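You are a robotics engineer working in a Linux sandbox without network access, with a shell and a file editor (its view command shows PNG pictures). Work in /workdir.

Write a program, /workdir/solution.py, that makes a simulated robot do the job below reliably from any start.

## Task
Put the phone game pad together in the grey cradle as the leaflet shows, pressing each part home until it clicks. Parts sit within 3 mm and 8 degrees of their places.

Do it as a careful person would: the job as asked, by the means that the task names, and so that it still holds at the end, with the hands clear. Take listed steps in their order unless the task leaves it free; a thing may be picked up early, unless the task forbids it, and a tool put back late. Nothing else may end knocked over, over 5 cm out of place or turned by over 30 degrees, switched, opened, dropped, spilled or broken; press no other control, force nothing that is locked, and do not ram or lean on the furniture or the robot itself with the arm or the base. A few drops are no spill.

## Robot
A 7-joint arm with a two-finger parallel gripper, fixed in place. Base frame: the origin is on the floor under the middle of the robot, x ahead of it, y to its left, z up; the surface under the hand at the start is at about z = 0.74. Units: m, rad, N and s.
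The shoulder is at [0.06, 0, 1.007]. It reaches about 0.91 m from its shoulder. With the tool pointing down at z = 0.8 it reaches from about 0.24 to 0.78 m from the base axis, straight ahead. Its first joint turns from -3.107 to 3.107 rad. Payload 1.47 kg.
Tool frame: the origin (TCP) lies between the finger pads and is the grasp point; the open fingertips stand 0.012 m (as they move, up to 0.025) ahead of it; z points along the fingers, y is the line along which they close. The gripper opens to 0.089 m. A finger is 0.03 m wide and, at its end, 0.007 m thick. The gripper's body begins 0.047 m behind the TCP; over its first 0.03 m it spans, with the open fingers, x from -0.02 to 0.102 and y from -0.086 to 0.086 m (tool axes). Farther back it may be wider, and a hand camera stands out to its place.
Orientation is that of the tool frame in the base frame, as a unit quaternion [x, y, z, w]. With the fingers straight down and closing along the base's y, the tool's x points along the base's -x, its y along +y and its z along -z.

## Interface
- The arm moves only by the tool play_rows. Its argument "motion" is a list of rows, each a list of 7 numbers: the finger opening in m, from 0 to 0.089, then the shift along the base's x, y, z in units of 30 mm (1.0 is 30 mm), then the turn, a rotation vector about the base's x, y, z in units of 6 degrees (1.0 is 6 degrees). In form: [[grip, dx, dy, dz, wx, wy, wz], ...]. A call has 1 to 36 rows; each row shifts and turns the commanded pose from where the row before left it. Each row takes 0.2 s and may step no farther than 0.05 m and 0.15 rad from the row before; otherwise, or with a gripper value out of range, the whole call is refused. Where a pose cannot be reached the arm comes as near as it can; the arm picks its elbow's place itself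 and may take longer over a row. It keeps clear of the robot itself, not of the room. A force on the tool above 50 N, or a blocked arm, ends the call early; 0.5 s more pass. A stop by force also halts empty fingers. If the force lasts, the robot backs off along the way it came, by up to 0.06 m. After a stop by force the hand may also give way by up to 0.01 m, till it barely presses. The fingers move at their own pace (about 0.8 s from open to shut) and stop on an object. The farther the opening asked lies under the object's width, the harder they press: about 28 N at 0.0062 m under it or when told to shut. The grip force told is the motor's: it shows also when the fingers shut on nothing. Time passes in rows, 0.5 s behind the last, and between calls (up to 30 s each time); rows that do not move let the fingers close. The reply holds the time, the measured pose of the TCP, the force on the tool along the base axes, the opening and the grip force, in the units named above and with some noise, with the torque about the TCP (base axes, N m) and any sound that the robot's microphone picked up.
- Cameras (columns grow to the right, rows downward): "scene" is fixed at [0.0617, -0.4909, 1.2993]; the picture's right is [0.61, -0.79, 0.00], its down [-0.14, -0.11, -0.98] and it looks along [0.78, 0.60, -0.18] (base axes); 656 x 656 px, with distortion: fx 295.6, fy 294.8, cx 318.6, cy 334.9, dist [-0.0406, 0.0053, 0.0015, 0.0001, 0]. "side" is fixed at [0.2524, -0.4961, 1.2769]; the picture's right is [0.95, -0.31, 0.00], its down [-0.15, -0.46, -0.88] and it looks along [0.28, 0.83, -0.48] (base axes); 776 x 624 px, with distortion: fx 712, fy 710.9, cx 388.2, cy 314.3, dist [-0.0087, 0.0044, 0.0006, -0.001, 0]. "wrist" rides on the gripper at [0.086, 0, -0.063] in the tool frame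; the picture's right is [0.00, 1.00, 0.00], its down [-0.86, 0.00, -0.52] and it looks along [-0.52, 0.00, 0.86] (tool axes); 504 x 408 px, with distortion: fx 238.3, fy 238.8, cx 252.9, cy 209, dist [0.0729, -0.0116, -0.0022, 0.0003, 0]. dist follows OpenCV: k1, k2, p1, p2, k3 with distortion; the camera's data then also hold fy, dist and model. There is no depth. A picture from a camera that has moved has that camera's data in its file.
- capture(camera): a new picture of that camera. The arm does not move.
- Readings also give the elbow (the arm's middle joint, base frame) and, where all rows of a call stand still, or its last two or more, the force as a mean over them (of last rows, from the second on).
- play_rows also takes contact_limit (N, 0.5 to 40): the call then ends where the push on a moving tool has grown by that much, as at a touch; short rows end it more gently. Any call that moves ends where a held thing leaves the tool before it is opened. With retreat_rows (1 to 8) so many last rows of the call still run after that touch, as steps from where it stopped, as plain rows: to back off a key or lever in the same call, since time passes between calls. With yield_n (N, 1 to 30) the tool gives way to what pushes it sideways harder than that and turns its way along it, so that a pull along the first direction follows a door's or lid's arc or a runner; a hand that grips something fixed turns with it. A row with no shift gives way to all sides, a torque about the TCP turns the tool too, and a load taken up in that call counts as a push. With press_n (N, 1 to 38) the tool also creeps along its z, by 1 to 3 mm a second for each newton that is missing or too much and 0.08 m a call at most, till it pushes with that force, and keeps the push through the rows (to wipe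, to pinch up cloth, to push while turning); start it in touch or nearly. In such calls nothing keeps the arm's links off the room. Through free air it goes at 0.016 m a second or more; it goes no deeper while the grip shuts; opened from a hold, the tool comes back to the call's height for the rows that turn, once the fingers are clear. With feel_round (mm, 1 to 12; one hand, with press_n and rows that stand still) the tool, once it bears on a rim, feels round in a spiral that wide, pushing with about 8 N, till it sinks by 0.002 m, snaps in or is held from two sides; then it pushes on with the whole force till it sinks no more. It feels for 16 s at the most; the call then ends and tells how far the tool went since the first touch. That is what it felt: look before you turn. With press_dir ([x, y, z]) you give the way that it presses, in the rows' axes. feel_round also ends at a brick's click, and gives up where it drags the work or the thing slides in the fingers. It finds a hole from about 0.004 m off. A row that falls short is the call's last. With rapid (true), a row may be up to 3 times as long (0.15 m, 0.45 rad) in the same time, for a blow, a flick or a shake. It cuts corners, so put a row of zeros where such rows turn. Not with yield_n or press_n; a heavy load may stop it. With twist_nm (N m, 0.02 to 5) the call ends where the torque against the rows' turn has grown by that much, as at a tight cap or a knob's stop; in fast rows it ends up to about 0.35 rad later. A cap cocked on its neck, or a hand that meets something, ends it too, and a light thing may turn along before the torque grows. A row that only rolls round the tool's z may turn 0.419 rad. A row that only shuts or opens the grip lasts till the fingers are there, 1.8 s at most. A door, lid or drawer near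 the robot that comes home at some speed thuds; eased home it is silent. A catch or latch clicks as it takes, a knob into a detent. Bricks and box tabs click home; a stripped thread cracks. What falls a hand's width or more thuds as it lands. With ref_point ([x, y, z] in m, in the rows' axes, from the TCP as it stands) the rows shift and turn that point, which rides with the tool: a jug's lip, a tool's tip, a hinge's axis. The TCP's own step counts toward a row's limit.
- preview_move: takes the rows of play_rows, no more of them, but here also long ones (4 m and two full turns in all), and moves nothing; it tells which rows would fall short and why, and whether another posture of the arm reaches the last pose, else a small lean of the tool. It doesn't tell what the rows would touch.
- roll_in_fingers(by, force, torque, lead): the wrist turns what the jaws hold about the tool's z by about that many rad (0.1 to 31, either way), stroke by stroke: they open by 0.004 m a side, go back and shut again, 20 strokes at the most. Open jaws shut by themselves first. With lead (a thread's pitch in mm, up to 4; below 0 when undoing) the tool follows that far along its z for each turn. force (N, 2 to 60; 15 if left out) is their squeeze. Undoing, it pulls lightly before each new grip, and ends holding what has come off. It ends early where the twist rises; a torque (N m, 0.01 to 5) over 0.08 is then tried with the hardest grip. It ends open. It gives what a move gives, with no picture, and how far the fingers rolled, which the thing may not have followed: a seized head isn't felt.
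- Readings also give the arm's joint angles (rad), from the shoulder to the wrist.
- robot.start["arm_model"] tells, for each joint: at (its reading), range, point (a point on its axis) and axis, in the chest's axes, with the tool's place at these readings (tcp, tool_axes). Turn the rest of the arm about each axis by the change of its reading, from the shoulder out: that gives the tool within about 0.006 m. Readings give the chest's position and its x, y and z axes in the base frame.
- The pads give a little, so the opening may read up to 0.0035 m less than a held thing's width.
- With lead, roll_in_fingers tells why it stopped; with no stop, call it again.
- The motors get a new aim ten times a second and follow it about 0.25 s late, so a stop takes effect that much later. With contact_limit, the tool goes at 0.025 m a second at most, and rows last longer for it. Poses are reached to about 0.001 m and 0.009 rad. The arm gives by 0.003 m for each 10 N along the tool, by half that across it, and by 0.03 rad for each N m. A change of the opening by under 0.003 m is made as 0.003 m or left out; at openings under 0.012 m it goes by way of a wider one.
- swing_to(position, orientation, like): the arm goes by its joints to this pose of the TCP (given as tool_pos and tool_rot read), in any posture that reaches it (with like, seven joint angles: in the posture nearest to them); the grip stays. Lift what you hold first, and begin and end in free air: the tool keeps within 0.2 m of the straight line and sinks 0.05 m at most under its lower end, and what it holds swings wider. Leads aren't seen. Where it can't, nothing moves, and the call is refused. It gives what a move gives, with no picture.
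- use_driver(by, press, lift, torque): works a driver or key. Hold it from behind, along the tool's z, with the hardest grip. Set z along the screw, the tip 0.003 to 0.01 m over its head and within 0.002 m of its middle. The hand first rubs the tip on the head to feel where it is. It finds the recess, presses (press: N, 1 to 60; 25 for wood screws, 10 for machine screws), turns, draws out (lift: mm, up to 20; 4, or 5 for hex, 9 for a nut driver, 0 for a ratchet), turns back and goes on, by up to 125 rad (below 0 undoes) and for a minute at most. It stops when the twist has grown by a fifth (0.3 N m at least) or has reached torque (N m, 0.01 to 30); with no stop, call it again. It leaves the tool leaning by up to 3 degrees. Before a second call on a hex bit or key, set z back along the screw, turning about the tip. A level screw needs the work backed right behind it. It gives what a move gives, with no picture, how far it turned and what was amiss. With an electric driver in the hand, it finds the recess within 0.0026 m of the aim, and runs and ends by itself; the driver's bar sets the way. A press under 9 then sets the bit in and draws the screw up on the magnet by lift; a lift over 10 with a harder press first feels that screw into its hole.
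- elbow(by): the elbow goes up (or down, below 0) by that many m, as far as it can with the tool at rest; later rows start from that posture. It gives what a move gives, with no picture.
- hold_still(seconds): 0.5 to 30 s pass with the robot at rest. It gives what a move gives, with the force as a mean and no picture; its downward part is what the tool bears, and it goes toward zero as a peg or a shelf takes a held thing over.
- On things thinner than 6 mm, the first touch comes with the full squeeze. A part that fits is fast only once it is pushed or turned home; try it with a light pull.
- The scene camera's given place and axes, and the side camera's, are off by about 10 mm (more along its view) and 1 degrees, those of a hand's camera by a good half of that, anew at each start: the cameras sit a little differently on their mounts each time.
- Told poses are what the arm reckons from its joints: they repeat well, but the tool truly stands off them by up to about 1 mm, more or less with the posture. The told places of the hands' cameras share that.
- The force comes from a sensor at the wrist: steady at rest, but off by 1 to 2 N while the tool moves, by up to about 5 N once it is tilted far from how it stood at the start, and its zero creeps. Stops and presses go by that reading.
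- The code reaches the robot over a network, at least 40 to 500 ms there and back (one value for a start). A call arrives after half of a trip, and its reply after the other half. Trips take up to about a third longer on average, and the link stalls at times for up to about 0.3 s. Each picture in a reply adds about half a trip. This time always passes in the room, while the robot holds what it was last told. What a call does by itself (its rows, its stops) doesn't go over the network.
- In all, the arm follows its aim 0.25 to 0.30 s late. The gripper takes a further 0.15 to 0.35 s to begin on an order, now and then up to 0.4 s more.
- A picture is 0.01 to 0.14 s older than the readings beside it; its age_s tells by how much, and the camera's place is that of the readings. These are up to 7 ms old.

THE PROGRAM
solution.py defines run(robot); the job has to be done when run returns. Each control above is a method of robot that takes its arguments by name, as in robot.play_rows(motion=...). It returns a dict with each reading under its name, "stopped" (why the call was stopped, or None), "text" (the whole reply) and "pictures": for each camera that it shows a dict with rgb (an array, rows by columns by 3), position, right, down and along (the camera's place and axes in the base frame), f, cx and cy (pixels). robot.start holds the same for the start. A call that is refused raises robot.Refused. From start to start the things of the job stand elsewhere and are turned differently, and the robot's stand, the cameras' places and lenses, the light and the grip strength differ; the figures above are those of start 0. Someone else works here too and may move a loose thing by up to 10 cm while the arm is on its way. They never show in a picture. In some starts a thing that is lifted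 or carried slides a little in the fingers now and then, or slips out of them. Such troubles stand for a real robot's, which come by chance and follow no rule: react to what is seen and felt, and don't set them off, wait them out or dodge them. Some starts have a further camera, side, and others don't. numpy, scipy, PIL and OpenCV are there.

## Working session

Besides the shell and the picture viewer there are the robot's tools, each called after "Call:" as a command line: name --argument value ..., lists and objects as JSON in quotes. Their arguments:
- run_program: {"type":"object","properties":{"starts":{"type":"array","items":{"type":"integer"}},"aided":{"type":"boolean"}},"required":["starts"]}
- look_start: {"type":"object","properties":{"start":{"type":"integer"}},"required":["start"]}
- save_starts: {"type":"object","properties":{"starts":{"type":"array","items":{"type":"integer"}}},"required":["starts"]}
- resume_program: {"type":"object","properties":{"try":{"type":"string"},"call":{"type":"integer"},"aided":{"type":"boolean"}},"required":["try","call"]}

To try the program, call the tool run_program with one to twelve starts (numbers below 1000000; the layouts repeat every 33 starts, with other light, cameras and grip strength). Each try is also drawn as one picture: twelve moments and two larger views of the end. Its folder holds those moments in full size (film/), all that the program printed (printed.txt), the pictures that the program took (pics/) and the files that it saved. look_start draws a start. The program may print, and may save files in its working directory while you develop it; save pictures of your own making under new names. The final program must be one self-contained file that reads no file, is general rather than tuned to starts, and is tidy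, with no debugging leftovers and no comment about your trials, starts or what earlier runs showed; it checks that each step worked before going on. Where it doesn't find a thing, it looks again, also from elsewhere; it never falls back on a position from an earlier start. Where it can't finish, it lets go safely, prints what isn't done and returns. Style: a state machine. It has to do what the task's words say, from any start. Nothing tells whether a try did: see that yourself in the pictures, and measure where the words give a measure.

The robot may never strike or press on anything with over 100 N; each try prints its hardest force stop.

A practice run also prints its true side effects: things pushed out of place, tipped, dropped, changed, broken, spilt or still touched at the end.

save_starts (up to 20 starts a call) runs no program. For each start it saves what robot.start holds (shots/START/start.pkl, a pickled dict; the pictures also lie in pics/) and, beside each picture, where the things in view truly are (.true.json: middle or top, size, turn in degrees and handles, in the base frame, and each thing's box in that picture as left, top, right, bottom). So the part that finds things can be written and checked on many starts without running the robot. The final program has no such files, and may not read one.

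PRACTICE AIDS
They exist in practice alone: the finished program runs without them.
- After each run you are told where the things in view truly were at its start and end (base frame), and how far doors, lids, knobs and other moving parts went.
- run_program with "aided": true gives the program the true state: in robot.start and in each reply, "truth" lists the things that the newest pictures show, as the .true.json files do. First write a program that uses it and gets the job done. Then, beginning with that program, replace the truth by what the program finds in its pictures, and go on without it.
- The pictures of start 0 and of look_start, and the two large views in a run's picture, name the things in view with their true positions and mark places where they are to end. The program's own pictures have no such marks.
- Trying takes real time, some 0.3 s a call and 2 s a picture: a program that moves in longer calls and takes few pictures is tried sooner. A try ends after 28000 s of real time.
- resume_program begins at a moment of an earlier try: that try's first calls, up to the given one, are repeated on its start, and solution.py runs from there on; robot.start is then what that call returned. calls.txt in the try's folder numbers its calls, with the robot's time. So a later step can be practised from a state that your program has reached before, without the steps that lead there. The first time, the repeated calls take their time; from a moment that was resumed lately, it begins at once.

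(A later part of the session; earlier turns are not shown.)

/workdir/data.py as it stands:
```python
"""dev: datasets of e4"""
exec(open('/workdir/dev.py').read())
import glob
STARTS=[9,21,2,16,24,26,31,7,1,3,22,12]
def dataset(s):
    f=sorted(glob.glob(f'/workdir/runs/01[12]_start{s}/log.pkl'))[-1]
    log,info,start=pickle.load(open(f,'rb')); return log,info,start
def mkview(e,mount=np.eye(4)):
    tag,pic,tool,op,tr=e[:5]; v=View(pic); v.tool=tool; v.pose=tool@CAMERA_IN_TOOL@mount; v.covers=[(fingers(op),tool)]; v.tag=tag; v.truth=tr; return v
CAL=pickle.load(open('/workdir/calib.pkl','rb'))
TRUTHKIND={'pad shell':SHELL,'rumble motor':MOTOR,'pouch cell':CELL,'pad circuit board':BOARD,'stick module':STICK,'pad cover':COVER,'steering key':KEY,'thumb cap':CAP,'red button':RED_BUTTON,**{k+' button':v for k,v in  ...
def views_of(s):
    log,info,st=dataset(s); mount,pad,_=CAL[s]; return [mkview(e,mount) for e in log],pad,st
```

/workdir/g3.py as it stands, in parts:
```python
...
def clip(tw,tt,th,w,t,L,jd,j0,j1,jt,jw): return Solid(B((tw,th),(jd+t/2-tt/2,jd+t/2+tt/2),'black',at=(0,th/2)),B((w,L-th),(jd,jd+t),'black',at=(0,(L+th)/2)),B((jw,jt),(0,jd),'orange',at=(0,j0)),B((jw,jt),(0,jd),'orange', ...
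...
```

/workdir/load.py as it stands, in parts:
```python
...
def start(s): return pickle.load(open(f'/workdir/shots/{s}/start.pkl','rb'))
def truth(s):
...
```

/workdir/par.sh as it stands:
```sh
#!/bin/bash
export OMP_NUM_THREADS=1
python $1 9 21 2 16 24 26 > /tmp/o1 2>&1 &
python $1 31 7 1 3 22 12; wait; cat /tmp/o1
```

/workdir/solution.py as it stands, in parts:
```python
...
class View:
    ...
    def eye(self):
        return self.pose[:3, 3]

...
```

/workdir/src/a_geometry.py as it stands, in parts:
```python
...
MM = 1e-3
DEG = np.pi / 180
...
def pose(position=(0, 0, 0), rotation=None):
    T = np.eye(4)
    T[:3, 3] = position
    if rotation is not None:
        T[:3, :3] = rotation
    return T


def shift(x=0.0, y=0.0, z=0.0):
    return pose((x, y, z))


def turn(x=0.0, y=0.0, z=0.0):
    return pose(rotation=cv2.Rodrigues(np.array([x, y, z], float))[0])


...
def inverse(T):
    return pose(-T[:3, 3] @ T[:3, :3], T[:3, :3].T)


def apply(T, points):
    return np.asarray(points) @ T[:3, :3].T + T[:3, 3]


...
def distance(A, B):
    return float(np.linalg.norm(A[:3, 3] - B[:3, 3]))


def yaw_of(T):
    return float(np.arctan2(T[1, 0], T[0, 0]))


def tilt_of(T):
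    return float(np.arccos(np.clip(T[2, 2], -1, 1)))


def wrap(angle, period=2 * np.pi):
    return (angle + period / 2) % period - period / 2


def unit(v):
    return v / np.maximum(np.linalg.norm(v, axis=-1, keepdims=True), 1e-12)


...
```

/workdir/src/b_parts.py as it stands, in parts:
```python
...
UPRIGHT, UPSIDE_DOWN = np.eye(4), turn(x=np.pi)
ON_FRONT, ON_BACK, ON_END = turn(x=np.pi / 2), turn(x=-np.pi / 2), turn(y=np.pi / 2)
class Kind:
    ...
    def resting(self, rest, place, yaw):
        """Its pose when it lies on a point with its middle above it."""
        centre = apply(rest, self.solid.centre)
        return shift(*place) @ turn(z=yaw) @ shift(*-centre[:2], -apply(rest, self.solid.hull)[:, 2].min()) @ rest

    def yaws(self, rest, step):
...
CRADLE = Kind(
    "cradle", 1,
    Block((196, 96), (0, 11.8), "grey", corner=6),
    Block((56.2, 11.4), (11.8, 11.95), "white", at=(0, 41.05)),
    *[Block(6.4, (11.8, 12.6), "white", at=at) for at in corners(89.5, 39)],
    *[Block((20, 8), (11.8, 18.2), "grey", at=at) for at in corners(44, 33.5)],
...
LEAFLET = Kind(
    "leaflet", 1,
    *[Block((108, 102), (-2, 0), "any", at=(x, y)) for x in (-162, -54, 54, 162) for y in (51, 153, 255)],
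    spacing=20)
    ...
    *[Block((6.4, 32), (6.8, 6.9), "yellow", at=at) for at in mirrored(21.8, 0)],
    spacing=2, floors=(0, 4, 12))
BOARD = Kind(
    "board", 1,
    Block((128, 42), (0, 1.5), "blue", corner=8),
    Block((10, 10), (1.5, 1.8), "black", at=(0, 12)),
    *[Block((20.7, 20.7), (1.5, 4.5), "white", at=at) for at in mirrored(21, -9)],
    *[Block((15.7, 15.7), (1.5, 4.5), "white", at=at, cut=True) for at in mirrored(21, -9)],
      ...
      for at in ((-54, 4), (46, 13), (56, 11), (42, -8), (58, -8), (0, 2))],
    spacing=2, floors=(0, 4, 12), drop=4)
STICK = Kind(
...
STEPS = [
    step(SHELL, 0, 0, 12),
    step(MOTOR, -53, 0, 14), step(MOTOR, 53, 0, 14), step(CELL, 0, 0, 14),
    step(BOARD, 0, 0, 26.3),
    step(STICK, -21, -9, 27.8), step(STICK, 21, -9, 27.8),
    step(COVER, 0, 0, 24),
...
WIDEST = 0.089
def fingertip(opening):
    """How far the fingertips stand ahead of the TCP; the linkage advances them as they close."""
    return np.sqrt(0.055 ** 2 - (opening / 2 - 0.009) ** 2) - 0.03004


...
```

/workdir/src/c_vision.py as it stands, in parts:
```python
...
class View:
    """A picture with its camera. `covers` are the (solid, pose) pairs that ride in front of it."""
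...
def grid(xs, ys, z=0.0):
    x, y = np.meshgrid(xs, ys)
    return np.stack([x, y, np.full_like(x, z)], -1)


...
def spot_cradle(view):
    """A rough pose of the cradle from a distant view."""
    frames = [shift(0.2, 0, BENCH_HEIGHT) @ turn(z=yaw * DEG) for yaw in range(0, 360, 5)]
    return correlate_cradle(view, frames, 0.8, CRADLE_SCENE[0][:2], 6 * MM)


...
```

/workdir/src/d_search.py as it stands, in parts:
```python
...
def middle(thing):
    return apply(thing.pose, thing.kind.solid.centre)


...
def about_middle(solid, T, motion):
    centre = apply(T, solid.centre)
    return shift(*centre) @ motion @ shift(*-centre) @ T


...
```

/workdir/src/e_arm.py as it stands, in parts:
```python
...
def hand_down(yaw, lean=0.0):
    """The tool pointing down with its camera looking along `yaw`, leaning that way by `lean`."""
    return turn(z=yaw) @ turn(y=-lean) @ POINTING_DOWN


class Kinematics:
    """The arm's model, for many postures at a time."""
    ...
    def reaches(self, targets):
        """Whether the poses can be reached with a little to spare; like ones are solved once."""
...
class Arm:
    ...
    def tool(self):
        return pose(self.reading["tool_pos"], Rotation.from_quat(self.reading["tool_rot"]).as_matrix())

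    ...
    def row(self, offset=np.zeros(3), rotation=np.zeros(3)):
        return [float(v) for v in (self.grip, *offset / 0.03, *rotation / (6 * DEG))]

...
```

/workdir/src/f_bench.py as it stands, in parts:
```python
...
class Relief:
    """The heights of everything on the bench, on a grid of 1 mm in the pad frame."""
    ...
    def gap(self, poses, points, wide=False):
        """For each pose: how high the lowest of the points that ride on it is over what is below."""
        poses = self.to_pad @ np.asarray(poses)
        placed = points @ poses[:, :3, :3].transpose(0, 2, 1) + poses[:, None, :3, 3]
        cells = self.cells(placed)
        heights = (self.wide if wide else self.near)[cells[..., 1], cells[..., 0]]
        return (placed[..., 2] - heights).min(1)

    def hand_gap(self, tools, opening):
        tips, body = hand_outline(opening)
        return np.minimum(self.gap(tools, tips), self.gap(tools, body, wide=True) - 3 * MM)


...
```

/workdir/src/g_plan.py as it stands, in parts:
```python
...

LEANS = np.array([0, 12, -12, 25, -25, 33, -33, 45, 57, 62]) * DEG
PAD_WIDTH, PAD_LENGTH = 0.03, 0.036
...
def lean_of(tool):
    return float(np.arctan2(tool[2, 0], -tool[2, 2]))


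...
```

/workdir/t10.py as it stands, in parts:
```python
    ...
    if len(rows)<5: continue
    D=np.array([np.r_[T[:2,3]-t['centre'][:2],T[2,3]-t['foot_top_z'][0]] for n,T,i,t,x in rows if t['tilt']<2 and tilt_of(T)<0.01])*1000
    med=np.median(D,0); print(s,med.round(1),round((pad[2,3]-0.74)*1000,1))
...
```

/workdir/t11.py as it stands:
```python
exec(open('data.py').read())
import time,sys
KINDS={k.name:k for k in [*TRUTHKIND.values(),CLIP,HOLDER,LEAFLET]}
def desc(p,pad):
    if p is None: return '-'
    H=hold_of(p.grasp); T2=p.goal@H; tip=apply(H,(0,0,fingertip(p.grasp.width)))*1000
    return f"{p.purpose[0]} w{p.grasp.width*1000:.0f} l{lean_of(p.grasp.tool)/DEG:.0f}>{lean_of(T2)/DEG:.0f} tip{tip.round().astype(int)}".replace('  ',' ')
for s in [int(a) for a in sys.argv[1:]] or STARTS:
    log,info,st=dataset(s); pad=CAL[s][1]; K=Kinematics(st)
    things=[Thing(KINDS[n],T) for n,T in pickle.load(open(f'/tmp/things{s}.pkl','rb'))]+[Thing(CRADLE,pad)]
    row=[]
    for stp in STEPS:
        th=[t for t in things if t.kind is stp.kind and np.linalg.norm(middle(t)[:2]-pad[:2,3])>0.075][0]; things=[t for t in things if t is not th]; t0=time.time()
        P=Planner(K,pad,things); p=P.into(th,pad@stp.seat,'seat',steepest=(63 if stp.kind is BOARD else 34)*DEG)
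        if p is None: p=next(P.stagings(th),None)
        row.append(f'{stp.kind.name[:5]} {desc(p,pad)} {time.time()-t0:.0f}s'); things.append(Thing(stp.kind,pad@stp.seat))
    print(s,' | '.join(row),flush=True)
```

View /workdir/start0/pics/000_side.png

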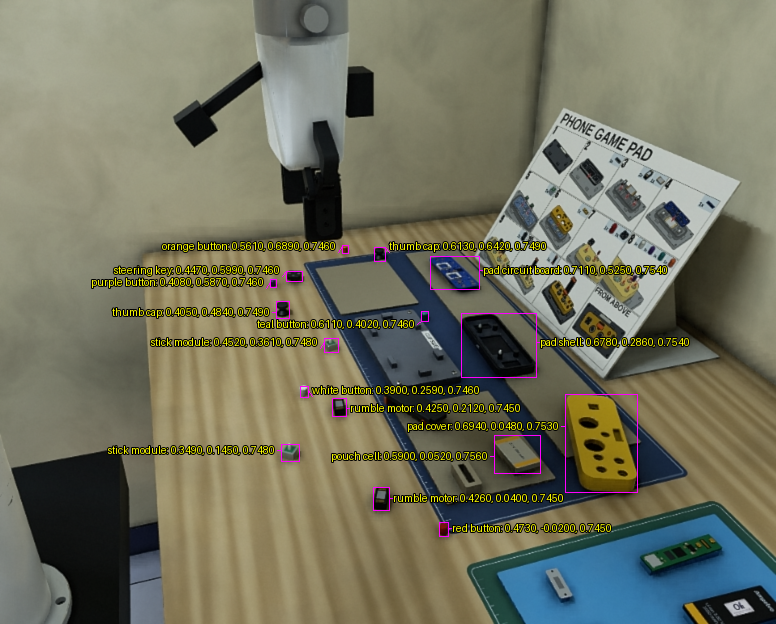

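```bash
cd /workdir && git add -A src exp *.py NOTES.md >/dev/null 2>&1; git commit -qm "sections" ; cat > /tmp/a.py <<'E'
exec(open('/workdir/dev.py').read())
T=hand_down(0,0.5); print(T[:3,:3], lean_of(T))
E
python /tmp/a.py
python - <<'E'
s=open('/workdir/src/g_plan.py').read()
s=s.replace("LEANS = np.array([0, 12, -12, 25, -25, 33, -33, 45, 57, 62]) * DEG","LEANS = np.array([0, 12, -12, 25, -25, 33, -33, -45, -57, -62]) * DEG")
s=s.replace("np.arctan2(tool[2, 0], -tool[2, 2])","np.arctan2(-tool[2, 0], -tool[2, 2])")
open('/workdir/src/g_plan.py','w').write(s)
s=open('/workdir/t11.py').read()
s=s.replace("th=[t for t in things if t.kind is stp.kind and np.linalg.norm(middle(t)[:2]-pad[:2,3])>0.075][0]","th=[t for t in things if t.kind is stp.kind][0]")
open('/workdir/t11.py','w').write(s)
E
ls /tmp/things*.pkl; time ./par.sh t11.py
```

```text
[[-0.8776  0.      0.4794]
 [ 0.      1.      0.    ]
 [-0.4794  0.     -0.8776]] -0.5000000000000001
/tmp/things1.pkl
/tmp/things12.pkl
/tmp/things16.pkl
/tmp/things2.pkl
/tmp/things21.pkl
/tmp/things22.pkl
/tmp/things24.pkl
/tmp/things26.pkl
/tmp/things3.pkl
/tmp/things31.pkl
/tmp/things7.pkl
/tmp/things9.pkl
31 shell s w58 l0>-0 tip[0 0 5] 4s | motor b w14 l25>-62 tip[ 0 -4 3] 6s | motor b w14 l25>-62 tip[ 0 -4 3] 5s | cell s w32 l0>0 tip[0 0 3] 2s | board s w42 l0>-0 tip[ 2 0 -4] 2s | stick s w15 l0>-0 tip[0 0 5] 2s | stick s w15 l-57>33 tip[0 6 7] 2s | cover s w58 l0>-0 tip[-1 0 11] 5s | red b s w9 l0>-0 tip[0 0 5] 3s | steer s w24 l0>0 tip[0 0 6] 2s | orang s w10 l0>-0 tip[8 0 6] 2s | teal  s w10 l0>-0 tip[0 0 6] 3s | white s w10 l25>25 tip[11 0 12] 2s | purpl s w10 l12>12 tip[10 0 9] 4s | thumb s w19 l0>-0 tip[ 0 0 12] 4s | thumb s w19 l0>-0 tip[ 0 0 12] 2s | phone s w30 l-57>33 tip[ 0 9 35] 2s
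7 shell s w58 l0>-0 tip[0 0 5] 2s | motor s w24 l12>12 tip[ 7 0 10] 2s | motor b w24 l25>-62 tip[ 0 0 14] 2s | cell s w32 l0>0 tip[0 0 3] 1s | board - 2s | stick s w15 l0>-0 tip[0 0 5] 3s | stick b w15 l-45>33 tip[0 4 7] 3s | cover s w58 l0>-0 tip[-1 0 11] 5s | red b s w9 l0>-0 tip[0 0 5] 3s | steer s w24 l0>-0 tip[0 0 6] 2s | orang s w10 l0>-0 tip[0 0 6] 3s | teal  s w10 l0>-0 tip[0 0 6] 3s | white - 0s | purpl s w10 l0>-0 tip[0 0 6] 3s | thumb s w19 l0>-0 tip[ 0 0 12] 1s | thumb s w19 l0>-0 tip[ 0 0 12] 2s | phone b w30 l0>0 tip[ 0 -1 35] 6s
1 shell s w58 l0>0 tip[0 0 5] 2s | motor b w14 l0>0 tip[ 0 -7 5] 2s | motor s w24 l12>12 tip[ 7 0 10] 1s | cell s w32 l0>-0 tip[0 0 3] 1s | board s w42 l-25>-25 tip[18 0 2] 1s | stick s w15 l0>0 tip[-5 0 5] 1s | stick s w15 l0>0 tip[0 0 4] 1s | cover s w58 l0>0 tip[-1 0 11] 3s | red b s w9 l0>0 tip[0 0 5] 2s | steer s w24 l0>0 tip[0 0 6] 2s | orang s w10 l0>0 tip[0 0 6] 2s | teal  s w10 l0>0 tip[0 0 6] 1s | white s w10 l0>0 tip[0 0 6] 1s | purpl s w10 l0>0 tip[0 0 6] 1s | thumb s w19 l0>0 tip[ 0 0 12] 2s | thumb s w19 l0>0 tip[ 0 0 12] 2s | phone b w30 l0>0 tip[ 0 -4 45] 8s
3 shell s w58 l0>-0 tip[0 0 5] 3s | motor s w24 l12>12 tip[ 7 0 10] 2s | motor s w24 l12>12 tip[ 7 0 10] 2s | cell s w32 l0>0 tip[0 0 3] 2s | board s w42 l0>-0 tip[ 2 0 -4] 3s | stick s w15 l0>-0 tip[0 0 4] 2s | stick s w15 l0>-0 tip[0 0 5] 3s | cover s w58 l0>-0 tip[-1 0 11] 5s | red b s w9 l0>-0 tip[0 0 5] 2s | steer s w24 l0>-0 tip[0 0 6] 2s | orang s w10 l0>-0 tip[0 0 6] 3s | teal  s w10 l0>-0 tip[0 0 6] 3s | white b w10 l0>-62 tip[-4 0 16] 2s | purpl s w10 l0>-0 tip[0 0 6] 3s | thumb s w19 l0>-0 tip[ 0 0 12] 2s | thumb s w19 l0>-0 tip[ 0 0 12] 2s | phone b w30 l0>0 tip[ 0 -4 45] 9s
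22 shell s w58 l12>12 tip[4 0 4] 2s | motor s w24 l12>12 tip[ 7 0 10] 1s | motor s w24 l12>12 tip[-7 0 10] 1s | cell s w32 l0>-0 tip[17 0 3] 1s | board - 1s | stick s w15 l0>0 tip[0 0 4] 1s | stick s w15 l0>-0 tip[0 0 5] 2s | cover - 6s | red b s w9 l0>-0 tip[0 0 5] 2s | steer s w24 l0>0 tip[0 0 6] 1s | orang s w10 l0>-0 tip[0 0 6] 2s | teal  s w10 l0>-0 tip[0 0 6] 2s | white s w10 l12>12 tip[2 0 9] 1s | purpl s w10 l0>-0 tip[0 0 6] 2s | thumb s w19 l12>12 tip[-3 0 11] 1s | thumb s w19 l0>-0 tip[ 0 0 12] 4s | phone b w30 l0>0 tip[ 0 -4 45] 13s
12 shell s w58 l0>-0 tip[0 0 5] 3s | motor s w24 l12>12 tip[ 7 0 10] 3s | motor b w14 l0>0 tip[ 0 10 5] 6s | cell s w32 l0>-0 tip[0 0 3] 3s | board s w42 l-25>-25 tip[-9 0 2] 2s | stick s w15 l0>-0 tip[0 0 5] 5s | stick s w15 l0>-0 tip[0 0 5] 3s | cover s w58 l0>0 tip[-1 0 11] 6s | red b s w9 l12>12 tip[2 0 8] 1s | steer s w24 l12>12 tip[0 0 8] 1s | orang s w10 l0>0 tip[0 0 6] 3s | teal  s w10 l0>0 tip[0 0 6] 3s | white s w10 l0>0 tip[0 0 6] 3s | purpl s w10 l-12>-12 tip[-5 0 9] 1s | thumb s w19 l0>0 tip[ 0 0 12] 4s | thumb s w19 l0>0 tip[ 0 0 12] 2s | phone b w30 l0>0 tip[ 0 -4 45] 9s
9 shell s w58 l-12>-12 tip[-4 0 4] 3s | motor s w24 l12>12 tip[-7 0 10] 2s | motor s w24 l12>12 tip[ 7 0 10] 2s | cell s w32 l0>0 tip[0 0 3] 2s | board s w42 l-57>-57 tip[46 0 8] 1s | stick s w15 l0>-0 tip[0 0 4] 3s | stick s w15 l0>0 tip[5 0 5] 1s | cover s w58 l0>-0 tip[-1 0 11] 5s | red b s w9 l0>-0 tip[0 0 5] 3s | steer s w24 l0>-0 tip[ 0 -12  6] 1s | orang s w10 l0>-0 tip[0 0 6] 3s | teal  s w10 l0>-0 tip[0 0 6] 3s | white s w10 l12>12 tip[10 0 9] 1s | purpl s w10 l12>12 tip[-5 0 7] 4s | thumb b w19 l-45>-45 tip[-8 0 19] 7s | thumb s w19 l0>-0 tip[ 0 0 12] 3s | phone b w30 l0>0 tip[ 0 -4 45] 10s
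21 shell s w58 l0>0 tip[0 0 5] 4s | motor s w24 l12>12 tip[ 7 0 10] 2s | motor s w24 l12>12 tip[ 7 0 10] 2s | cell s w32 l0>0 tip[0 0 3] 2s | board - 1s | stick s w15 l12>12 tip[ 0 -12  8] 1s | stick s w15 l0>0 tip[0 0 4] 2s | cover b w58 l-33>-33 tip[-3 0 9] 13s | red b s w9 l0>0 tip[0 0 5] 1s | steer s w24 l0>0 tip[0 0 6] 2s | orang s w10 l12>12 tip[10 0 9] 3s | teal  s w10 l0>0 tip[5 0 6] 2s | white s w10 l0>0 tip[0 0 6] 2s | purpl b w10 l-45>-45 tip[-11  0 16] 5s | thumb s w19 l0>0 tip[ 0 0 12] 2s | thumb s w19 l0>-0 tip[ 0 0 12] 2s | phone b w30 l0>0 tip[ 0 -4 22] 7s
2 shell s w58 l0>-0 tip[0 0 5] 3s | motor s w24 l12>12 tip[ 7 0 10] 2s | motor s w24 l12>12 tip[ 7 0 10] 2s | cell s w32 l0>0 tip[0 0 3] 1s | board s w42 l0>-0 tip[28 0 -4] 1s | stick s w15 l0>-0 tip[0 0 5] 1s | stick s w15 l0>0 tip[ 0 10 5] 1s | cover s w58 l0>-0 tip[-1 0 13] 3s | red b s w9 l0>-0 tip[-10  0  8] 1s | steer s w24 l0>0 tip[0 0 6] 2s | orang s w10 l0>-0 tip[0 0 6] 3s | teal  s w10 l0>-0 tip[0 0 6] 2s | white s w10 l0>-0 tip[0 0 6] 2s | purpl s w10 l0>-0 tip[0 0 6] 2s | thumb s w19 l0>-0 tip[ 0 0 12] 3s | thumb s w19 l0>-0 tip[ 0 0 12] 3s | phone s w30 l-57>33 tip[ 0 9 35] 2s
16 shell s w58 l0>0 tip[0 0 5] 3s | motor s w24 l12>12 tip[-7 0 10] 1s | motor s w24 l12>12 tip[ 7 0 10] 2s | cell s w32 l0>-0 tip[0 0 3] 2s | board s w42 l0>0 tip[ 2 0 -4] 2s | stick s w15 l0>-0 tip[0 0 5] 2s | stick s w15 l0>-0 tip[0 0 5] 2s | cover s w58 l0>0 tip[-1 0 11] 4s | red b s w9 l0>0 tip[0 0 5] 2s | steer s w24 l0>0 tip[0 0 6] 2s | orang s w10 l12>12 tip[5 0 9] 1s | teal  s w10 l0>0 tip[0 0 6] 2s | white s w10 l0>0 tip[0 0 6] 2s | purpl s w10 l0>0 tip[0 0 6] 2s | thumb s w19 l0>0 tip[ 0 0 12] 2s | thumb s w19 l0>0 tip[ 0 0 12] 1s | phone s w30 l-57>33 tip[ 0 4 32] 2s
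24 shell s w58 l0>0 tip[0 0 5] 2s | motor s w24 l12>12 tip[ 7 0 10] 2s | motor s w24 l12>12 tip[ 7 0 10] 1s | cell s w32 l0>-0 tip[0 0 3] 1s | board s w42 l25>25 tip[4 0 2] 1s | stick s w15 l0>0 tip[0 0 5] 2s | stick s w15 l0>0 tip[0 0 5] 2s | cover s w58 l0>0 tip[-1 0 11] 4s | red b s w9 l0>0 tip[0 0 5] 2s | steer s w24 l0>0 tip[0 0 6] 1s | orang s w10 l0>0 tip[0 0 6] 2s | teal  s w10 l0>0 tip[0 0 6] 2s | white s w10 l0>0 tip[0 0 6] 2s | purpl s w10 l0>0 tip[0 0 6] 3s | thumb s w19 l0>0 tip[ 0 0 12] 3s | thumb s w19 l-25>-25 tip[-6 0 15] 3s | phone b w30 l0>0 tip[ 0 -4 45] 13s
26 shell s w58 l0>0 tip[0 0 5] 3s | motor s w24 l-25>-25 tip[ 9 0 10] 2s | motor s w24 l25>25 tip[ 9 0 10] 3s | cell s w32 l0>-0 tip[0 0 3] 3s | board s w42 l-25>-25 tip[18 0 2] 3s | stick s w15 l0>0 tip[0 0 5] 3s | stick s w15 l0>-0 tip[ 0 -5 4] 2s | cover s w58 l0>0 tip[-1 0 11] 6s | red b s w9 l0>0 tip[0 0 5] 4s | steer s w24 l0>0 tip[0 0 6] 3s | orang s w10 l25>25 tip[11 0 12] 2s | teal  s w10 l0>0 tip[0 0 6] 3s | white s w10 l0>0 tip[0 0 6] 2s | purpl s w10 l0>0 tip[0 0 6] 1s | thumb s w19 l0>0 tip[ 0 0 12] 4s | thumb s w19 l0>0 tip[ 0 0 12] 2s | phone b w30 l0>0 tip[ 0 -4 45] 9sbash: git: command not found

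real	4m39.497s
user	8m10.651s
sys	0m25.073s
```

```bash
cd /workdir && mkdir -p bak && cp -r src bak/src_0850 && grep -h "travel failed\|no view\|Refused" runs/01[12]_*/printed.txt | cut -c1-200 | sort | uniq -c | head; grep -ho "stopped[^\"]*" runs/*/calls.txt | cut -c1-90 | sed 's/[0-9.]\+/N/g' | sort | uniq -c | sort -rn | head; head -c 1200 runs/012_start2/calls.txt; ls runs/012_start2
```

```text
      3     if not pilot.travel(T,relief): print('travel failed',tag,arm.reading['stopped'],distance(arm.tool,T))
      3 Refused: it found no way there; nothing moved
1 12.2 s play_rows
2 19.3 s play_rows
3 19.7 s capture
4 22.4 s play_rows
5 22.8 s capture
6 26.1 s play_rows
7 26.4 s capture
8 31.3 s play_rows
9 31.6 s capture
10 37.5 s play_rows
11 37.8 s capture
12 39.4 s play_rows
13 44.4 s swing_to
14 45.6 s play_rows
15 45.9 s capture
16 49.8 s play_rows
17 50.1 s capture
18 53.2 s play_rows
19 53.5 s capture
20 57.5 s play_rows
21 57.8 s capture
22 62.4 s play_rows
23 62.7 s capture
24 65.9 s play_rows
25 66.2 s capture
26 69.5 s play_rows
27 69.8 s capture
28 72.9 s play_rows
29 73.3 s capture
30 76.2 s play_rows
31 76.5 s capture
32 79.3 s play_rows
33 79.6 s capture
34 82.7 s play_rows
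35 82.9 s capture
36 86.1 s play_rows
37 86.4 s capture
38 89.6 s play_rows
39 89.9 s capture
40 93.0 s play_rows
41 93.3 s capture
42 96.4 s play_rows
43 96.8 s capture
44 99.7 s play_rows
45 100.0 s capture
46 103.1 s play_rows
47 103.4 s capture
48 108.6 s play_rows
49 108.9 s capture
50 112.1 s play_rows
51 112.4 s capture
52 117.9 s play_rows
53 118.2 s capture
54 121.5 s play_rows
55 121.8 s capture
56 130.3 s play_rows
57 131.8 s play_rows
58 132.1 s capture
59 135.3 s play_rows
60 135.6 s capture
61 140.5 s play_rows
62 140.8 s capture
63 145.2 scalls.txt
film
film.png
log.pkl
pics
printed.txt
solution.py
```

```bash
cd /workdir && cat load.py && cat > t12.py <<'E'
exec(open('data.py').read())
from load import start,truth
import os
pads={}
for s in range(33):
    st=start(s); pad=CAL[s][1] if s in CAL else spot_cradle(View(st['pictures']['scene'])).pose
    pads[s]=pad; row=[]
    for t in truth(s):
        c=np.array(t['centre']); r=np.hypot(c[0]-0.06,c[1]); az=np.arctan2(c[1],c[0]-0.06)/DEG
        if r>0.72 and t['size'][0]>0.045: row.append(f"{t['name'][4:9]} r{r:.2f} off{wrap(t['yaw']-az,180):.0f} pad{(apply(inverse(pad),c)[:2]*100).round().astype(int)} yaw{wrap(t['yaw']-yaw_of(pad)/DEG,180):.0f}")
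        elif r>0.8: row.append(f"{t['name'][:7]} r{r:.2f} pad{(apply(inverse(pad),c)[:2]*100).round().astype(int)}")
    print(s,'base',(apply(inverse(pad),(0.06,0,0))[:2]*100).round().astype(int),' | '.join(row))
pickle.dump(pads,open('pads.pkl','wb'))
E
OMP_NUM_THREADS=1 python t12.py
```

```text
import pickle, json, glob, numpy as np
def start(s): return pickle.load(open(f'/workdir/shots/{s}/start.pkl','rb'))
def truth(s):
    out={}
    for f in glob.glob(f'/workdir/shots/{s}/pics/*.true.json'):
        t=json.load(open(f))
        for k,v in t.items():
            if isinstance(v,list):
                for x in v: out[(x['name'],tuple(x['centre']))]=x
    return list(out.values())
0 base [ 35 -49] circu r0.84 off53 pad[-18  16] yaw2 | orange  r0.85 pad[-34   1] | thumb c r0.85 pad[-29   6]
1 base [ 21 -50] circu r0.76 off62 pad[-18  15] yaw3
2 base [ 12 -49] 
3 base [  2 -49] 
4 base [ 22 -52] circu r0.81 off63 pad[-22  16] yaw6 | thumb c r0.84 pad[-38   7]
5 base [  1 -44] 
6 base [ 28 -52] shell r0.73 off37 pad[ 1 16] yaw-32 | circu r0.82 off61 pad[-15  17] yaw3 | steerin r0.83 pad[-38  -1]
7 base [ 17 -54] circu r0.76 off69 pad[-15  15] yaw4
8 base [ 28 -48] circu r0.79 off57 pad[-19  15] yaw4
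9 base [ 32 -49] shell r0.72 off61 pad[-1 15] yaw-2 | circu r0.82 off55 pad[-18  15] yaw3 | thumb c r0.85 pad[-37   0]
10 base [ 13 -46] 
11 base [ 23 -48] circu r0.77 off61 pad[-18  16] yaw3
12 base [ 17 -49] circu r0.75 off62 pad[-23  15] yaw4
13 base [ 15 -54] shell r0.72 off74 pad[-1 16] yaw-3 | circu r0.78 off66 pad[-19  16] yaw2
14 base [ 25 -51] circu r0.75 off63 pad[-14  14] yaw4
15 base [ 20 -52] circu r0.77 off61 pad[-20  13] yaw3
16 base [  2 -49] 
17 base [ 21 -49] circu r0.75 off65 pad[-15  17] yaw3
18 base [ -1 -52] cover r0.73 off-71 pad[24 16] yaw-1
19 base [-10 -46] stick m r0.81 pad[28 26]
20 base [ 11 -53] circu r0.72 off66 pad[-22  12] yaw3
21 base [ 23 -61] circu r0.86 off64 pad[-19  15] yaw3 | cover r0.79 off51 pad[ 3 16] yaw-24 | purple  r0.84 pad[-32   3]
22 base [ -4 -61] circu r0.77 off82 pad[-19  15] yaw3 | cover r0.82 off-83 pad[22 17] yaw-11
23 base [  9 -50] 
24 base [ 16 -50] circu r0.75 off64 pad[-21  15] yaw4
25 base [ 20 -50] circu r0.76 off60 pad[-20  14] yaw2 | thumb c r0.86 pad[-35  16]
26 base [ 27 -49] circu r0.76 off60 pad[-15  15] yaw3
27 base [ 29 -48] circu r0.79 off58 pad[-16  16] yaw3 | white b r0.83 pad[-30  10] | thumb c r0.83 pad[-35   5]
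28 base [ 14 -54] circu r0.79 off64 pad[-22  16] yaw2
29 base [  2 -48] 
30 base [ 11 -49] 
31 base [ 12 -49] 
32 base [ 22 -51] circu r0.76 off63 pad[-17  15] yaw3 | teal bu r0.80 pad[-36   5]
```

```bash
cd /workdir && cat > src/g_plan.py <<'E'


# ---------------------------------------------------------------- choosing grasps

LEANS = np.array([0, 12, -12, 25, -25, 33, -33, -45, -57, -62]) * DEG
ASKEW = np.array([0, 12, -12, 22, -22, 31, -31]) * DEG  # a long part swings round as the jaws close
PAD_WIDTH, PAD_LENGTH = 0.03, 0.036
SPARE = 8 * MM  # the fingers come down this much wider than they must

# tool: the pose of the hand that takes the part; part: its pose once the jaws have squared it
GRASP = np.dtype([("tool", float, (4, 4)), ("part", float, (4, 4)), ("lean", float),
                  ("width", float), ("opening", float), ("cost", float)])
# goal: the pose in which the part is let go, which is its seat if `home`, else on the bench
Plan = namedtuple("Plan", "grasp goal home")


def hold_of(grasp):
    """The tool's pose in the frame of the part."""
    return np.linalg.inv(grasp.part) @ grasp.tool


def pinches(patch, lean):
    """Places for the middle of the fingertips on a side of a part, seen along the closing line.

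    Gives places, centres of contact and costs: a deep grip in the middle of part and pad is cheap.
    """
    along, back = np.array([np.cos(lean), np.sin(lean)]), np.array([-np.sin(lean), np.cos(lean)])
    low, high = patch.min(0), patch.max(0)
    steps = np.maximum((2.5 * MM, 0.7 * MM), (high - low) / 25)
    count = int(((high[0] - low[0]) / 2 + PAD_WIDTH) / steps[0])
    corners = grid((low[0] + high[0]) / 2 + steps[0] * np.arange(-count, count + 1),
                   np.arange(high[1] - 3.5 * MM, low[1] - 6 * MM, -steps[1]))[..., :2].reshape(-1, 2)
    tips = corners + along * np.copysign(PAD_WIDTH / 2, lean)
    offsets = patch - tips[:, None]
    depths = np.min([offsets @ back, PAD_WIDTH / 2 - np.abs(offsets @ along), PAD_LENGTH - offsets @ back], 0)
    firm = depths.max(1) > 3 * MM
    tips, depths = tips[firm], depths[firm]
    contacts = (depths > 0) @ patch / (depths > 0).sum(1, keepdims=True)
    shallow = np.clip(1 - depths.max(1) / (9 * MM), 0, 1)
    return tips, contacts, (4 * shallow ** 2 + 12 * np.abs(contacts[:, 0]) + 1.2 * abs(lean)
                            + 25 * np.abs((contacts - tips) @ along) + 10 * (contacts - tips) @ back)


def flanks(thing):
    """The ways to close on a part's first block along a level line.

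    Gives the part's squared pose, a level frame with y along that line, points on the block's
    side in that frame's x and z, and the width.
    """
    kind, solid = thing.kind, thing.kind.solid
    for spin in np.arange(0, 360, 90 if kind.turns else 15) * DEG:
        block = apply(turn(z=-spin if kind.turns else 0), solid.blocks[0].vertices)
        closing, width = (thing.pose @ turn(z=spin))[:3, 1], np.ptp(block[:, 1])
        if abs(closing[2]) > (0.5 if kind.turns or tilt_of(thing.pose) < 1 else 0.14) or width > 0.07:
            continue
        level = unit(closing * (1, 1, 0))
        spun = about_middle(solid, thing.pose, turn(*np.cross(closing, level))) @ turn(z=spin)
        frame = shift(*middle(thing)) @ turn(z=np.arctan2(-level[0], level[1]))
        side = block[block[:, 1] > block[:, 1].max() - 0.1 * MM]
        xs, zs = (np.linspace(side[:, k].min(), side[:, k].max(), int(np.ptp(side[:, k]) / MM) + 1) for k in (0, 2))
        patch = apply(inverse(frame) @ spun, grid(xs, zs).reshape(-1, 3)[:, [0, 2, 1]])[:, ::2]
        yield spun @ turn(z=-spin) if kind.turns else spun, frame, patch, width


def grasps(thing, bench):
    """All grasps of a part that keep the fingertips off the bench or card under it."""
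    solid = thing.kind.solid
    ground = min(CARD, apply(thing.pose, solid.hull)[:, 2].min() - bench)
    found = [np.zeros(0, GRASP)]
    for (part, frame, patch, width), lean in itertools.product(flanks(thing), LEANS):
        tips, contacts, costs = pinches(patch, lean)
        lowest = frame[2, 3] + tips[:, 1] - abs(np.sin(lean)) * PAD_WIDTH / 2 - bench
        tools = np.tile(hand_down(0, lean) @ shift(z=-fingertip(width)), (len(tips), 1, 1))
        tools[:, [0, 2], 3] += tips
        pivots = apply(frame, contacts[:, :1] * (1, 0, 0))
        for askew in ASKEW if solid.radius > 0.05 and lean < -20 * DEG else ASKEW[:1]:
            swings = np.tile(turn(z=askew), (len(tips), 1, 1))
            swings[:, :3, 3] = pivots - apply(turn(z=askew), pivots)
            batch = np.zeros(len(tips), GRASP)
            batch["tool"], batch["part"], batch["lean"] = swings @ frame @ tools, swings @ part, lean
            batch["width"] = width
            batch["opening"] = min(WIDEST, width / np.cos(askew) + 1.4 * PAD_WIDTH * abs(np.tan(askew)) + SPARE)
            batch["cost"] = costs + 1.5 * abs(askew) + 0.8 * (lowest < CARD + MM)
            found.append(batch[lowest > ground + MM])
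    return np.concatenate(found).view(np.recarray)


class Planner:
    """Finds a grasp of a part that also serves to put it in its seat, or else nearer to that."""

    def __init__(self, kinematics, pad, others):
        self.kinematics, self.pad, self.others = kinematics, pad, others
        self.relief = Relief(pad, others)

    def clear(self, relief, tools, openings, gap):
        """Whether the hand has that gap and can be there, for each pose and opening."""
        clear = np.zeros(len(tools), bool)
        for opening in set(openings):
            clear[openings == opening] = relief.hand_gap(tools[openings == opening], opening) > gap
        for rise in (0, 0.03):
            clear[clear] = self.kinematics.reaches(shift(z=rise) @ tools[clear])
        return clear

    def picks(self, thing, failed=()):
        """The grasps that the hand has room and reach for, in batches, cheapest first."""
        relief, hull = Relief(self.pad, self.others + [thing]), thing.kind.solid.hull
        found = grasps(thing, self.pad[2, 3])
        for tool in failed:
            found.cost += np.abs(found.tool - tool).max((1, 2)) < 0.1
        found = found[np.argsort(found.cost)]
        room = min(0, self.relief.gap([thing.pose], hull)[0]) - 3 * MM
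        for first in range(0, len(found), 2000):
            batch = found[first:first + 2000]
            batch = batch[self.relief.gap(batch.part, hull) > room]
            batch = batch[self.clear(relief, batch.tool, batch.opening, 0.5 * MM)]
            if len(batch):
                yield batch

    def direct(self, thing, seat, failed=()):
        """A plan that takes the part straight to its seat, if there is one."""
        kind = thing.kind
        goals = np.array([seat @ turn(z=yaw) for yaw in np.arange(0, 360, 360 / (kind.turns or 4)) * DEG])
        steepest = 63 * DEG if kind is BOARD else 34 * DEG
        for batch in self.picks(thing, failed):
            batch, ends = np.repeat(batch, len(goals)), np.tile(goals, (len(batch), 1, 1))
            tools = ends @ hold_of(batch)
            leans = np.arccos(-tools[:, 2, 2].clip(-1, 1))
            usable = leans < steepest
            usable[usable] = self.clear(self.relief, tools[usable], batch.width[usable] + 0.5 * MM, MM - kind.drop)
            if usable.any():
                best = np.argmin(batch.cost + 0.5 * leans + 0.1 * np.abs(tools[:, :3, 1] @ self.pad[:3, 0])
                                 + 99 * ~usable)
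                return Plan(batch[best], ends[best], True)
        return None

    def turnovers(self, thing, failed):
        """Ways to put the part down as near to upright as can be, best first.

        Each is a grasp, the part's pose when let go over the origin and its pose once settled.
        """
        kind, options = thing.kind, {}
        for batch in self.picks(thing, failed):
            for grasp in batch[np.unique(np.c_[batch.lean, hold_of(batch)[:, :3].reshape(-1, 12)].round(3),
                                         axis=0, return_index=True)[1]]:
                to_part = inverse(hold_of(grasp))
                axis = (hand_down(0) @ to_part)[:3, 2]
                for quarters in (-2, -1, 0, 1):
                    wanted = wrap(np.arctan2(axis[0], axis[2]) + quarters * np.pi / 2)
                    lean = np.clip(wanted, LEANS.min(), LEANS.max())
                    cost = grasp.cost + 5 * abs(quarters) + 4 * abs(wanted - lean) + 0.3 * abs(lean)
                    key = (quarters, *np.round(grasp.tool[:3, :3].ravel(), 1))
                    if abs(wanted - lean) > 29 * DEG or cost >= options.get(key, (np.inf,))[0]:
                        continue
                    held, settled = hand_down(0, lean) @ to_part, hand_down(0, wanted) @ to_part
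                    corner = -fingertip(grasp.width) * np.cos(lean) - PAD_WIDTH / 2 * abs(np.sin(lean))
                    if corner > apply(held, kind.solid.hull)[:, 2].min() + MM \
                            and any(abs(settled[2, 2] - rest[2, 2]) < 0.1 for rest in kind.rests):
                        options[key] = cost, grasp, *[kind.resting(T, (0, 0, 0), 0) for T in (held, settled)]
            if len(options) > 30:
                break
        return [option[1:] for option in sorted(options.values(), key=lambda option: option[0])]

    def free_spots(self, radius):
        """Level frames on the bare bench in front of the mat with that much room round them."""
        places = grid(np.arange(-0.36, 0.37, 0.03), (-0.15, -0.18, -0.21, -0.24)).reshape(-1, 3)
        spots = np.array([self.pad @ pose(place) for place in places])
        ring = np.array([(r * np.cos(a), r * np.sin(a), 0) for a in np.arange(24) * 15 * DEG
                         for r in np.linspace(0, radius, 8)])
        costs = np.abs(np.linalg.norm(spots[:, :2, 3], axis=1) - 0.56) + 0.1 * (places[:, 1] > -0.17)
        spots = spots[np.argsort(costs)]
        return spots[self.relief.gap(spots, ring, wide=True) > -MM]

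    def staged(self, thing, seat, failed=()):
        """A plan that puts the part on the bench, if possible so that it goes to its seat from there."""
        spots, fallback = self.free_spots(thing.kind.solid.radius + 0.02)[:24], None
        for grasp, held, settled in self.turnovers(thing, failed)[:4]:
            for yaw in np.array([0, 4, 2, 6, 1, 3, 5, 7]) * 45 * DEG:
                frames = spots @ turn(z=yaw)
                clear = self.clear(self.relief, frames @ held @ hold_of(grasp),
                                   np.full(len(frames), grasp.width + SPARE), 0.3 * MM)
                for frame in frames[clear][:1]:
                    plan = Plan(grasp, frame @ held, False)
                    if self.direct(Thing(thing.kind, frame @ settled), seat):
                        return plan
                    fallback = fallback or plan
            if fallback:
                break
        return fallback

    def push(self, thing):
        """The pose in which the shut fingertips bear on the middle of a part with most room."""
        top = apply(thing.pose, thing.kind.solid.centre * (1, 1, 2))
        yaws = yaw_of(self.pad) + np.arange(24) * 15 * DEG
        tools = np.array([shift(*top) @ hand_down(yaw) @ shift(z=-fingertip(0)) for yaw in yaws])
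        merits = np.minimum(self.relief.hand_gap(tools, 0), 4 * MM) + self.kinematics.reaches(tools)
        return tools[np.argmax(merits + 0.1 * MM * np.cos(4 * (yaws - yaws[0])))]
E
python - <<'E'
s=open('/workdir/src/b_parts.py').read()
s=s.replace('''        centre = apply(rest, self.solid.centre)
        return shift(*place) @ turn(z=yaw) @ shift(*-centre[:2], -apply(rest, self.solid.hull)[:, 2].min()) @ rest
''','''        under = np.r_[apply(rest, self.solid.centre)[:2], apply(rest, self.solid.hull)[:, 2].min()]
        return shift(*place) @ turn(z=yaw) @ shift(*-under) @ rest
''')
s=s.replace('''    spacing=2, floors=(0, 4, 12))
BOARD''','''    spacing=2, floors=(0, 4, 12), drop=1.5)
BOARD''')
s=s.replace("floors=(0, 4, 12), drop=4)","floors=(0, 4, 12), drop=4.5)")
open('/workdir/src/b_parts.py','w').write(s)
E
cat > t11.py <<'E'
exec(open('data.py').read())
from load import start,truth
import time,sys
PADS=pickle.load(open('pads.pkl','rb'))
def desc(p):
    if p is None: return '-----'
    g=p.grasp; H=hold_of(g); T2=p.goal@H; tip=apply(H,(0,0,fingertip(g.width)))*1000
    return f"{'' if p.home else 'B '}w{g.width*1000:.0f}{'' if g.opening-g.width<0.0081 else '/%.0f'%(g.opening*1000)} l{g.lean/DEG:.0f}>{np.arctan2(-T2[2,0],-T2[2,2])/DEG:.0f} {str(tip.round().astype(int)).replace('  ',' ')}"
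def things_of(s,pad):
    out=[]
    for t in truth(s):
        k=TRUTHKIND.get(t['name'])
        if k is None: continue
        rest=UPRIGHT if t['tilt']<45 else ON_FRONT
        if any(o.kind is k and np.linalg.norm(middle(o)[:2]-t['centre'][:2])<0.004 for o in out): continue
        out.append(Thing(k,k.resting(rest,(*t['centre'][:2],t['foot_top_z'][0]-0.74+pad[2,3]),t['yaw']*DEG)))
    return out
only=[a for a in sys.argv[1:] if not a.isdigit()]
for s in [int(a) for a in sys.argv[1:] if a.isdigit()]:
    pad=PADS[s]; pad=shift(*pad[:2,3],0.74)@turn(z=yaw_of(pad)); K=Kinematics(start(s))
    things=things_of(s,pad)+[Thing(CRADLE,pad),Thing(LEAFLET,pad@shift(y=0.232)@turn(x=61*DEG))]
    row=[]
    for stp in STEPS:
        th=[t for t in things if t.kind is stp.kind]
        if th and (distance(th[0].pose,pad)>0.08):
            th=th[0]; things=[t for t in things if t is not th]; t0=time.time()
            if not only or stp.kind.name[:5] in only:
                P=Planner(K,pad,things); p=P.direct(th,pad@stp.seat) or P.staged(th,pad@stp.seat)
                row.append(f'{stp.kind.name[:5]} {desc(p)} {time.time()-t0:.0f}s')
        things.append(Thing(stp.kind,pad@stp.seat))
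    print(s,' | '.join(row),flush=True)
E
export OMP_NUM_THREADS=1; (python t11.py 9 > /tmp/o1 2>&1 &) ; python t11.py 21; sleep 3; cat /tmp/o1
```

```text
21 shell w58 l0>0 [0 0 5] 4s | motor w24 l12>12 [-7 0 10] 1s | motor w24 l-12>-12 [-7 0 10] 1s | cell w32 l0>0 [0 0 3] 2s | board w42/82 l-57>-57 [46 0 8] 2s | stick w15 l0>0 [0 0 4] 2s | cover w58/76 l-25>-25 [7 0 8] 4s | red b w9 l0>0 [0 0 6] 1s | steer w24 l0>0 [0 0 6] 1s | orang w10 l12>12 [10 0 9] 3s | teal  w10 l0>0 [-5 0 6] 1s | white w10 l0>0 [0 0 6] 1s | purpl ----- 0s | thumb w19 l0>0 [0 0 9] 1s | thumb w19 l0>0 [0 0 9] 1s
```

```bash
cd /workdir && python - <<'E'
s=open('/workdir/src/g_plan.py').read()
a=s.index("    kind, solid = thing.kind, thing.kind.solid\n    for spin in"); b=s.index("def grasps(thing, bench)")
s=s[:a]+'''    kind, solid = thing.kind, thing.kind.solid
    if kind.turns:
        ways = [(thing.pose, turn(z=yaw * DEG)) for yaw in range(0, 360, 90)]
    else:
        ways = [(thing.pose @ turn(z=yaw * DEG), np.eye(4)) for yaw in range(0, 360, 15)]
    if np.ptp(solid.blocks[0].vertices[:, 2]) > solid.high[2] - 0.5 * MM:
        ways += [(thing.pose, ON_FRONT), (thing.pose, ON_BACK)]
    for T, way in ways:
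        block = apply(inverse(way), solid.blocks[0].vertices)
        closing, width = (T @ way)[:3, 1], np.ptp(block[:, 1])
        if abs(closing[2]) > (0.5 if kind.turns or tilt_of(T) < 1 else 0.14) or width > 0.07:
            continue
        level = unit(closing * (1, 1, 0))
        part = about_middle(solid, T, turn(*np.cross(closing, level)))
        frame = shift(*middle(thing)) @ turn(z=np.arctan2(-level[0], level[1]))
        side = block[block[:, 1] > block[:, 1].max() - 0.1 * MM]
        xs, zs = (np.linspace(side[:, k].min(), side[:, k].max(), int(np.ptp(side[:, k]) / MM) + 1) for k in (0, 2))
        patch = apply(inverse(frame) @ part @ way, grid(xs, zs).reshape(-1, 3)[:, [0, 2, 1]])
        yield part, frame, patch[:, ::2], width


'''+s[b:]
s=s.replace("for askew in ASKEW if solid.radius > 0.05 and lean < -20 * DEG else ASKEW[:1]:","for askew in ASKEW if lean < -20 * DEG and (thing.kind.turns or tilt_of(part) > 1) else ASKEW[:1]:")
s=s.replace("0.8 * (lowest < CARD + MM)","0.8 * (lowest < CARD)")
s=s.replace("# a long part swings round as the jaws close","# the part swings round as the jaws close")
s=s.replace('''                axis = (hand_down(0) @ to_part)[:3, 2]
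                for quarters in (-2, -1, 0, 1):
''','''                axis = (hand_down(0) @ to_part)[:3, 2]
                for quarters in (-2, -1, 0, 1) if abs(axis[1]) < 0.5 else (3,):
''')
open('/workdir/src/g_plan.py','w').write(s)
E
grep -n "quarters" src/g_plan.py
```

```text
153:                for quarters in (-2, -1, 0, 1) if abs(axis[1]) < 0.5 else (3,):
154:                    wanted = wrap(np.arctan2(axis[0], axis[2]) + quarters * np.pi / 2)
156:                    cost = grasp.cost + 5 * abs(quarters) + 4 * abs(wanted - lean) + 0.3 * abs(lean)
157:                    key = (quarters, *np.round(grasp.tool[:3, :3].ravel(), 1))
```

```bash
cd /workdir && python - <<'E'
s=open('/workdir/src/g_plan.py').read()
a=s.index("                axis = (hand_down(0) @ to_part)[:3, 2]"); b=s.index("            if len(options) > 30:")
s=s[:a]+'''                axes = (hand_down(0) @ to_part)[:3, :3]
                axis = axes[:, 2 if abs(axes[1, 2]) < 0.5 else 0]
                for wanted in wrap(np.arctan2(axis[0], axis[2]) + np.arange(4) * np.pi / 2):
                    lean = np.clip(wanted, LEANS.min(), LEANS.max())
                    held, settled = hand_down(0, lean) @ to_part, hand_down(0, wanted) @ to_part
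                    corner = -fingertip(grasp.width) * np.cos(lean) - PAD_WIDTH / 2 * abs(np.sin(lean))
                    cost = grasp.cost - 5 * settled[2, 2] + 4 * abs(wanted - lean) + 0.3 * abs(lean)
                    key = tuple(np.round([wanted, *grasp.tool[:3, :3].ravel()], 1))
                    if abs(wanted - lean) < 29 * DEG and cost < options.get(key, (np.inf,))[0] \\
                            and corner > apply(held, kind.solid.hull)[:, 2].min() + MM \\
                            and any(abs(settled[2, 2] - rest[2, 2]) < 0.1 for rest in kind.rests):
                        options[key] = cost, grasp, *[kind.resting(T, (0, 0, 0), 0) for T in (held, settled)]
'''+s[b:]
open('/workdir/src/g_plan.py','w').write(s)
E
export OMP_NUM_THREADS=1; (python t11.py $(seq 0 16) board cover > /tmp/o1 2>&1 &) ; python t11.py $(seq 17 32) board cover; sleep 10; cat /tmp/o1; python t11.py 21 motor purpl
```

```text
17 board w42 l-12>-12 [44 0 -2] 1s | cover w58 l0>0 [1 0 8] 3s
18 board w42 l0>0 [ 2 0 -5] 1s | cover w58 l12>12 [-22  0  7] 3s
19 board w42 l0>0 [ 2 0 -5] 2s | cover w58 l0>0 [-1 0 8] 3s
20 board w42 l0>0 [37 0 -5] 1s | cover w58 l0>0 [-1 0 8] 3s
21 board w42/82 l-57>-57 [46 0 8] 1s | cover w58/76 l-25>-25 [7 0 8] 3s
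22 board w42/82 l-25>-25 [-9 0 2] 0s | cover ----- 12s
23 board w42 l0>0 [ 2 0 -5] 1s | cover w58 l0>0 [1 0 8] 3s
24 board w42 l25>25 [9 0 2] 1s | cover w58 l0>0 [-1 0 8] 3s
25 board w42 l-25>-25 [0 0 2] 1s | cover w58 l0>0 [-1 0 8] 3s
26 board w42/60 l-25>-25 [-9 0 2] 1s | cover w58 l0>0 [-1 0 8] 4s
27 board w42/60 l-25>-25 [9 0 2] 1s | cover w58 l0>0 [-1 0 8] 4s
28 board w42/70 l-25>-25 [9 0 2] 1s | cover w58 l0>0 [1 0 8] 4s
29 board w42 l0>0 [ 2 0 -5] 2s | cover w58 l0>0 [1 0 8] 4s
30 board w42 l0>0 [ 2 0 -5] 2s | cover w58 l0>0 [-1 0 8] 4s
31 board w42 l0>0 [ 2 0 -5] 2s | cover w58 l0>0 [-1 0 8] 4s
32 board w42 l-25>-25 [18 0 2] 1s | cover w58 l0>0 [-1 0 8] 4s
0 board w42/70 l-45>-45 [-11  0  6] 1s | cover w58 l0>0 [-1 0 8] 3s
1 board w42 l-25>-25 [18 0 2] 1s | cover w58 l0>0 [-1 0 8] 4s
2 board w42 l0>0 [25 0 -5] 1s | cover w58 l0>0 [-1 0 8] 4s
3 board w42 l0>0 [-2 0 -5] 2s | cover w58 l0>0 [-1 0 8] 4s
4 board w42/82 l-33>-33 [-8 0 3] 1s | cover w58 l0>0 [-1 0 8] 4s
5 board w42 l0>0 [ 2 0 -5] 1s | cover ----- 6s
6 board w42/82 l-33>-33 [1 0 3] 1s | cover w58 l0>0 [-1 0 8] 4s
7 board w42/60 l-25>-25 [-9 0 2] 1s | cover w58 l0>0 [-1 0 8] 4s
8 board w42/70 l-25>-25 [-9 0 2] 1s | cover w58 l0>0 [-1 0 8] 4s
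9 board w42/70 l-33>-33 [1 0 3] 2s | cover w58 l0>0 [-1 0 8] 4s
10 board w42 l0>0 [ 2 0 -5] 2s | cover w58 l0>0 [-1 0 8] 5s
11 board w42/60 l-25>-25 [-9 0 2] 1s | cover w58 l0>0 [-1 0 8] 4s
12 board w42 l-25>-25 [0 0 2] 1s | cover w58 l0>0 [-1 0 8] 4s
13 board w42/70 l-25>-25 [0 0 2] 1s | cover w58 l0>0 [-1 0 8] 3s
14 board w42 l-25>-25 [0 0 2] 1s | cover w58 l0>0 [-1 0 8] 3s
15 board w42/60 l-25>-25 [-9 0 2] 1s | cover w58 l0>0 [-1 0 8] 4s
16 board w42 l0>0 [ 2 0 -5] 2s | cover w58 l0>0 [-1 0 8] 3s
21 motor w24 l-25>-25 [11 0 11] 1s | motor w24 l-25>-25 [-11  0 11] 1s | purpl B w12/37 l-45>-45 [6 7 6] 15s
```

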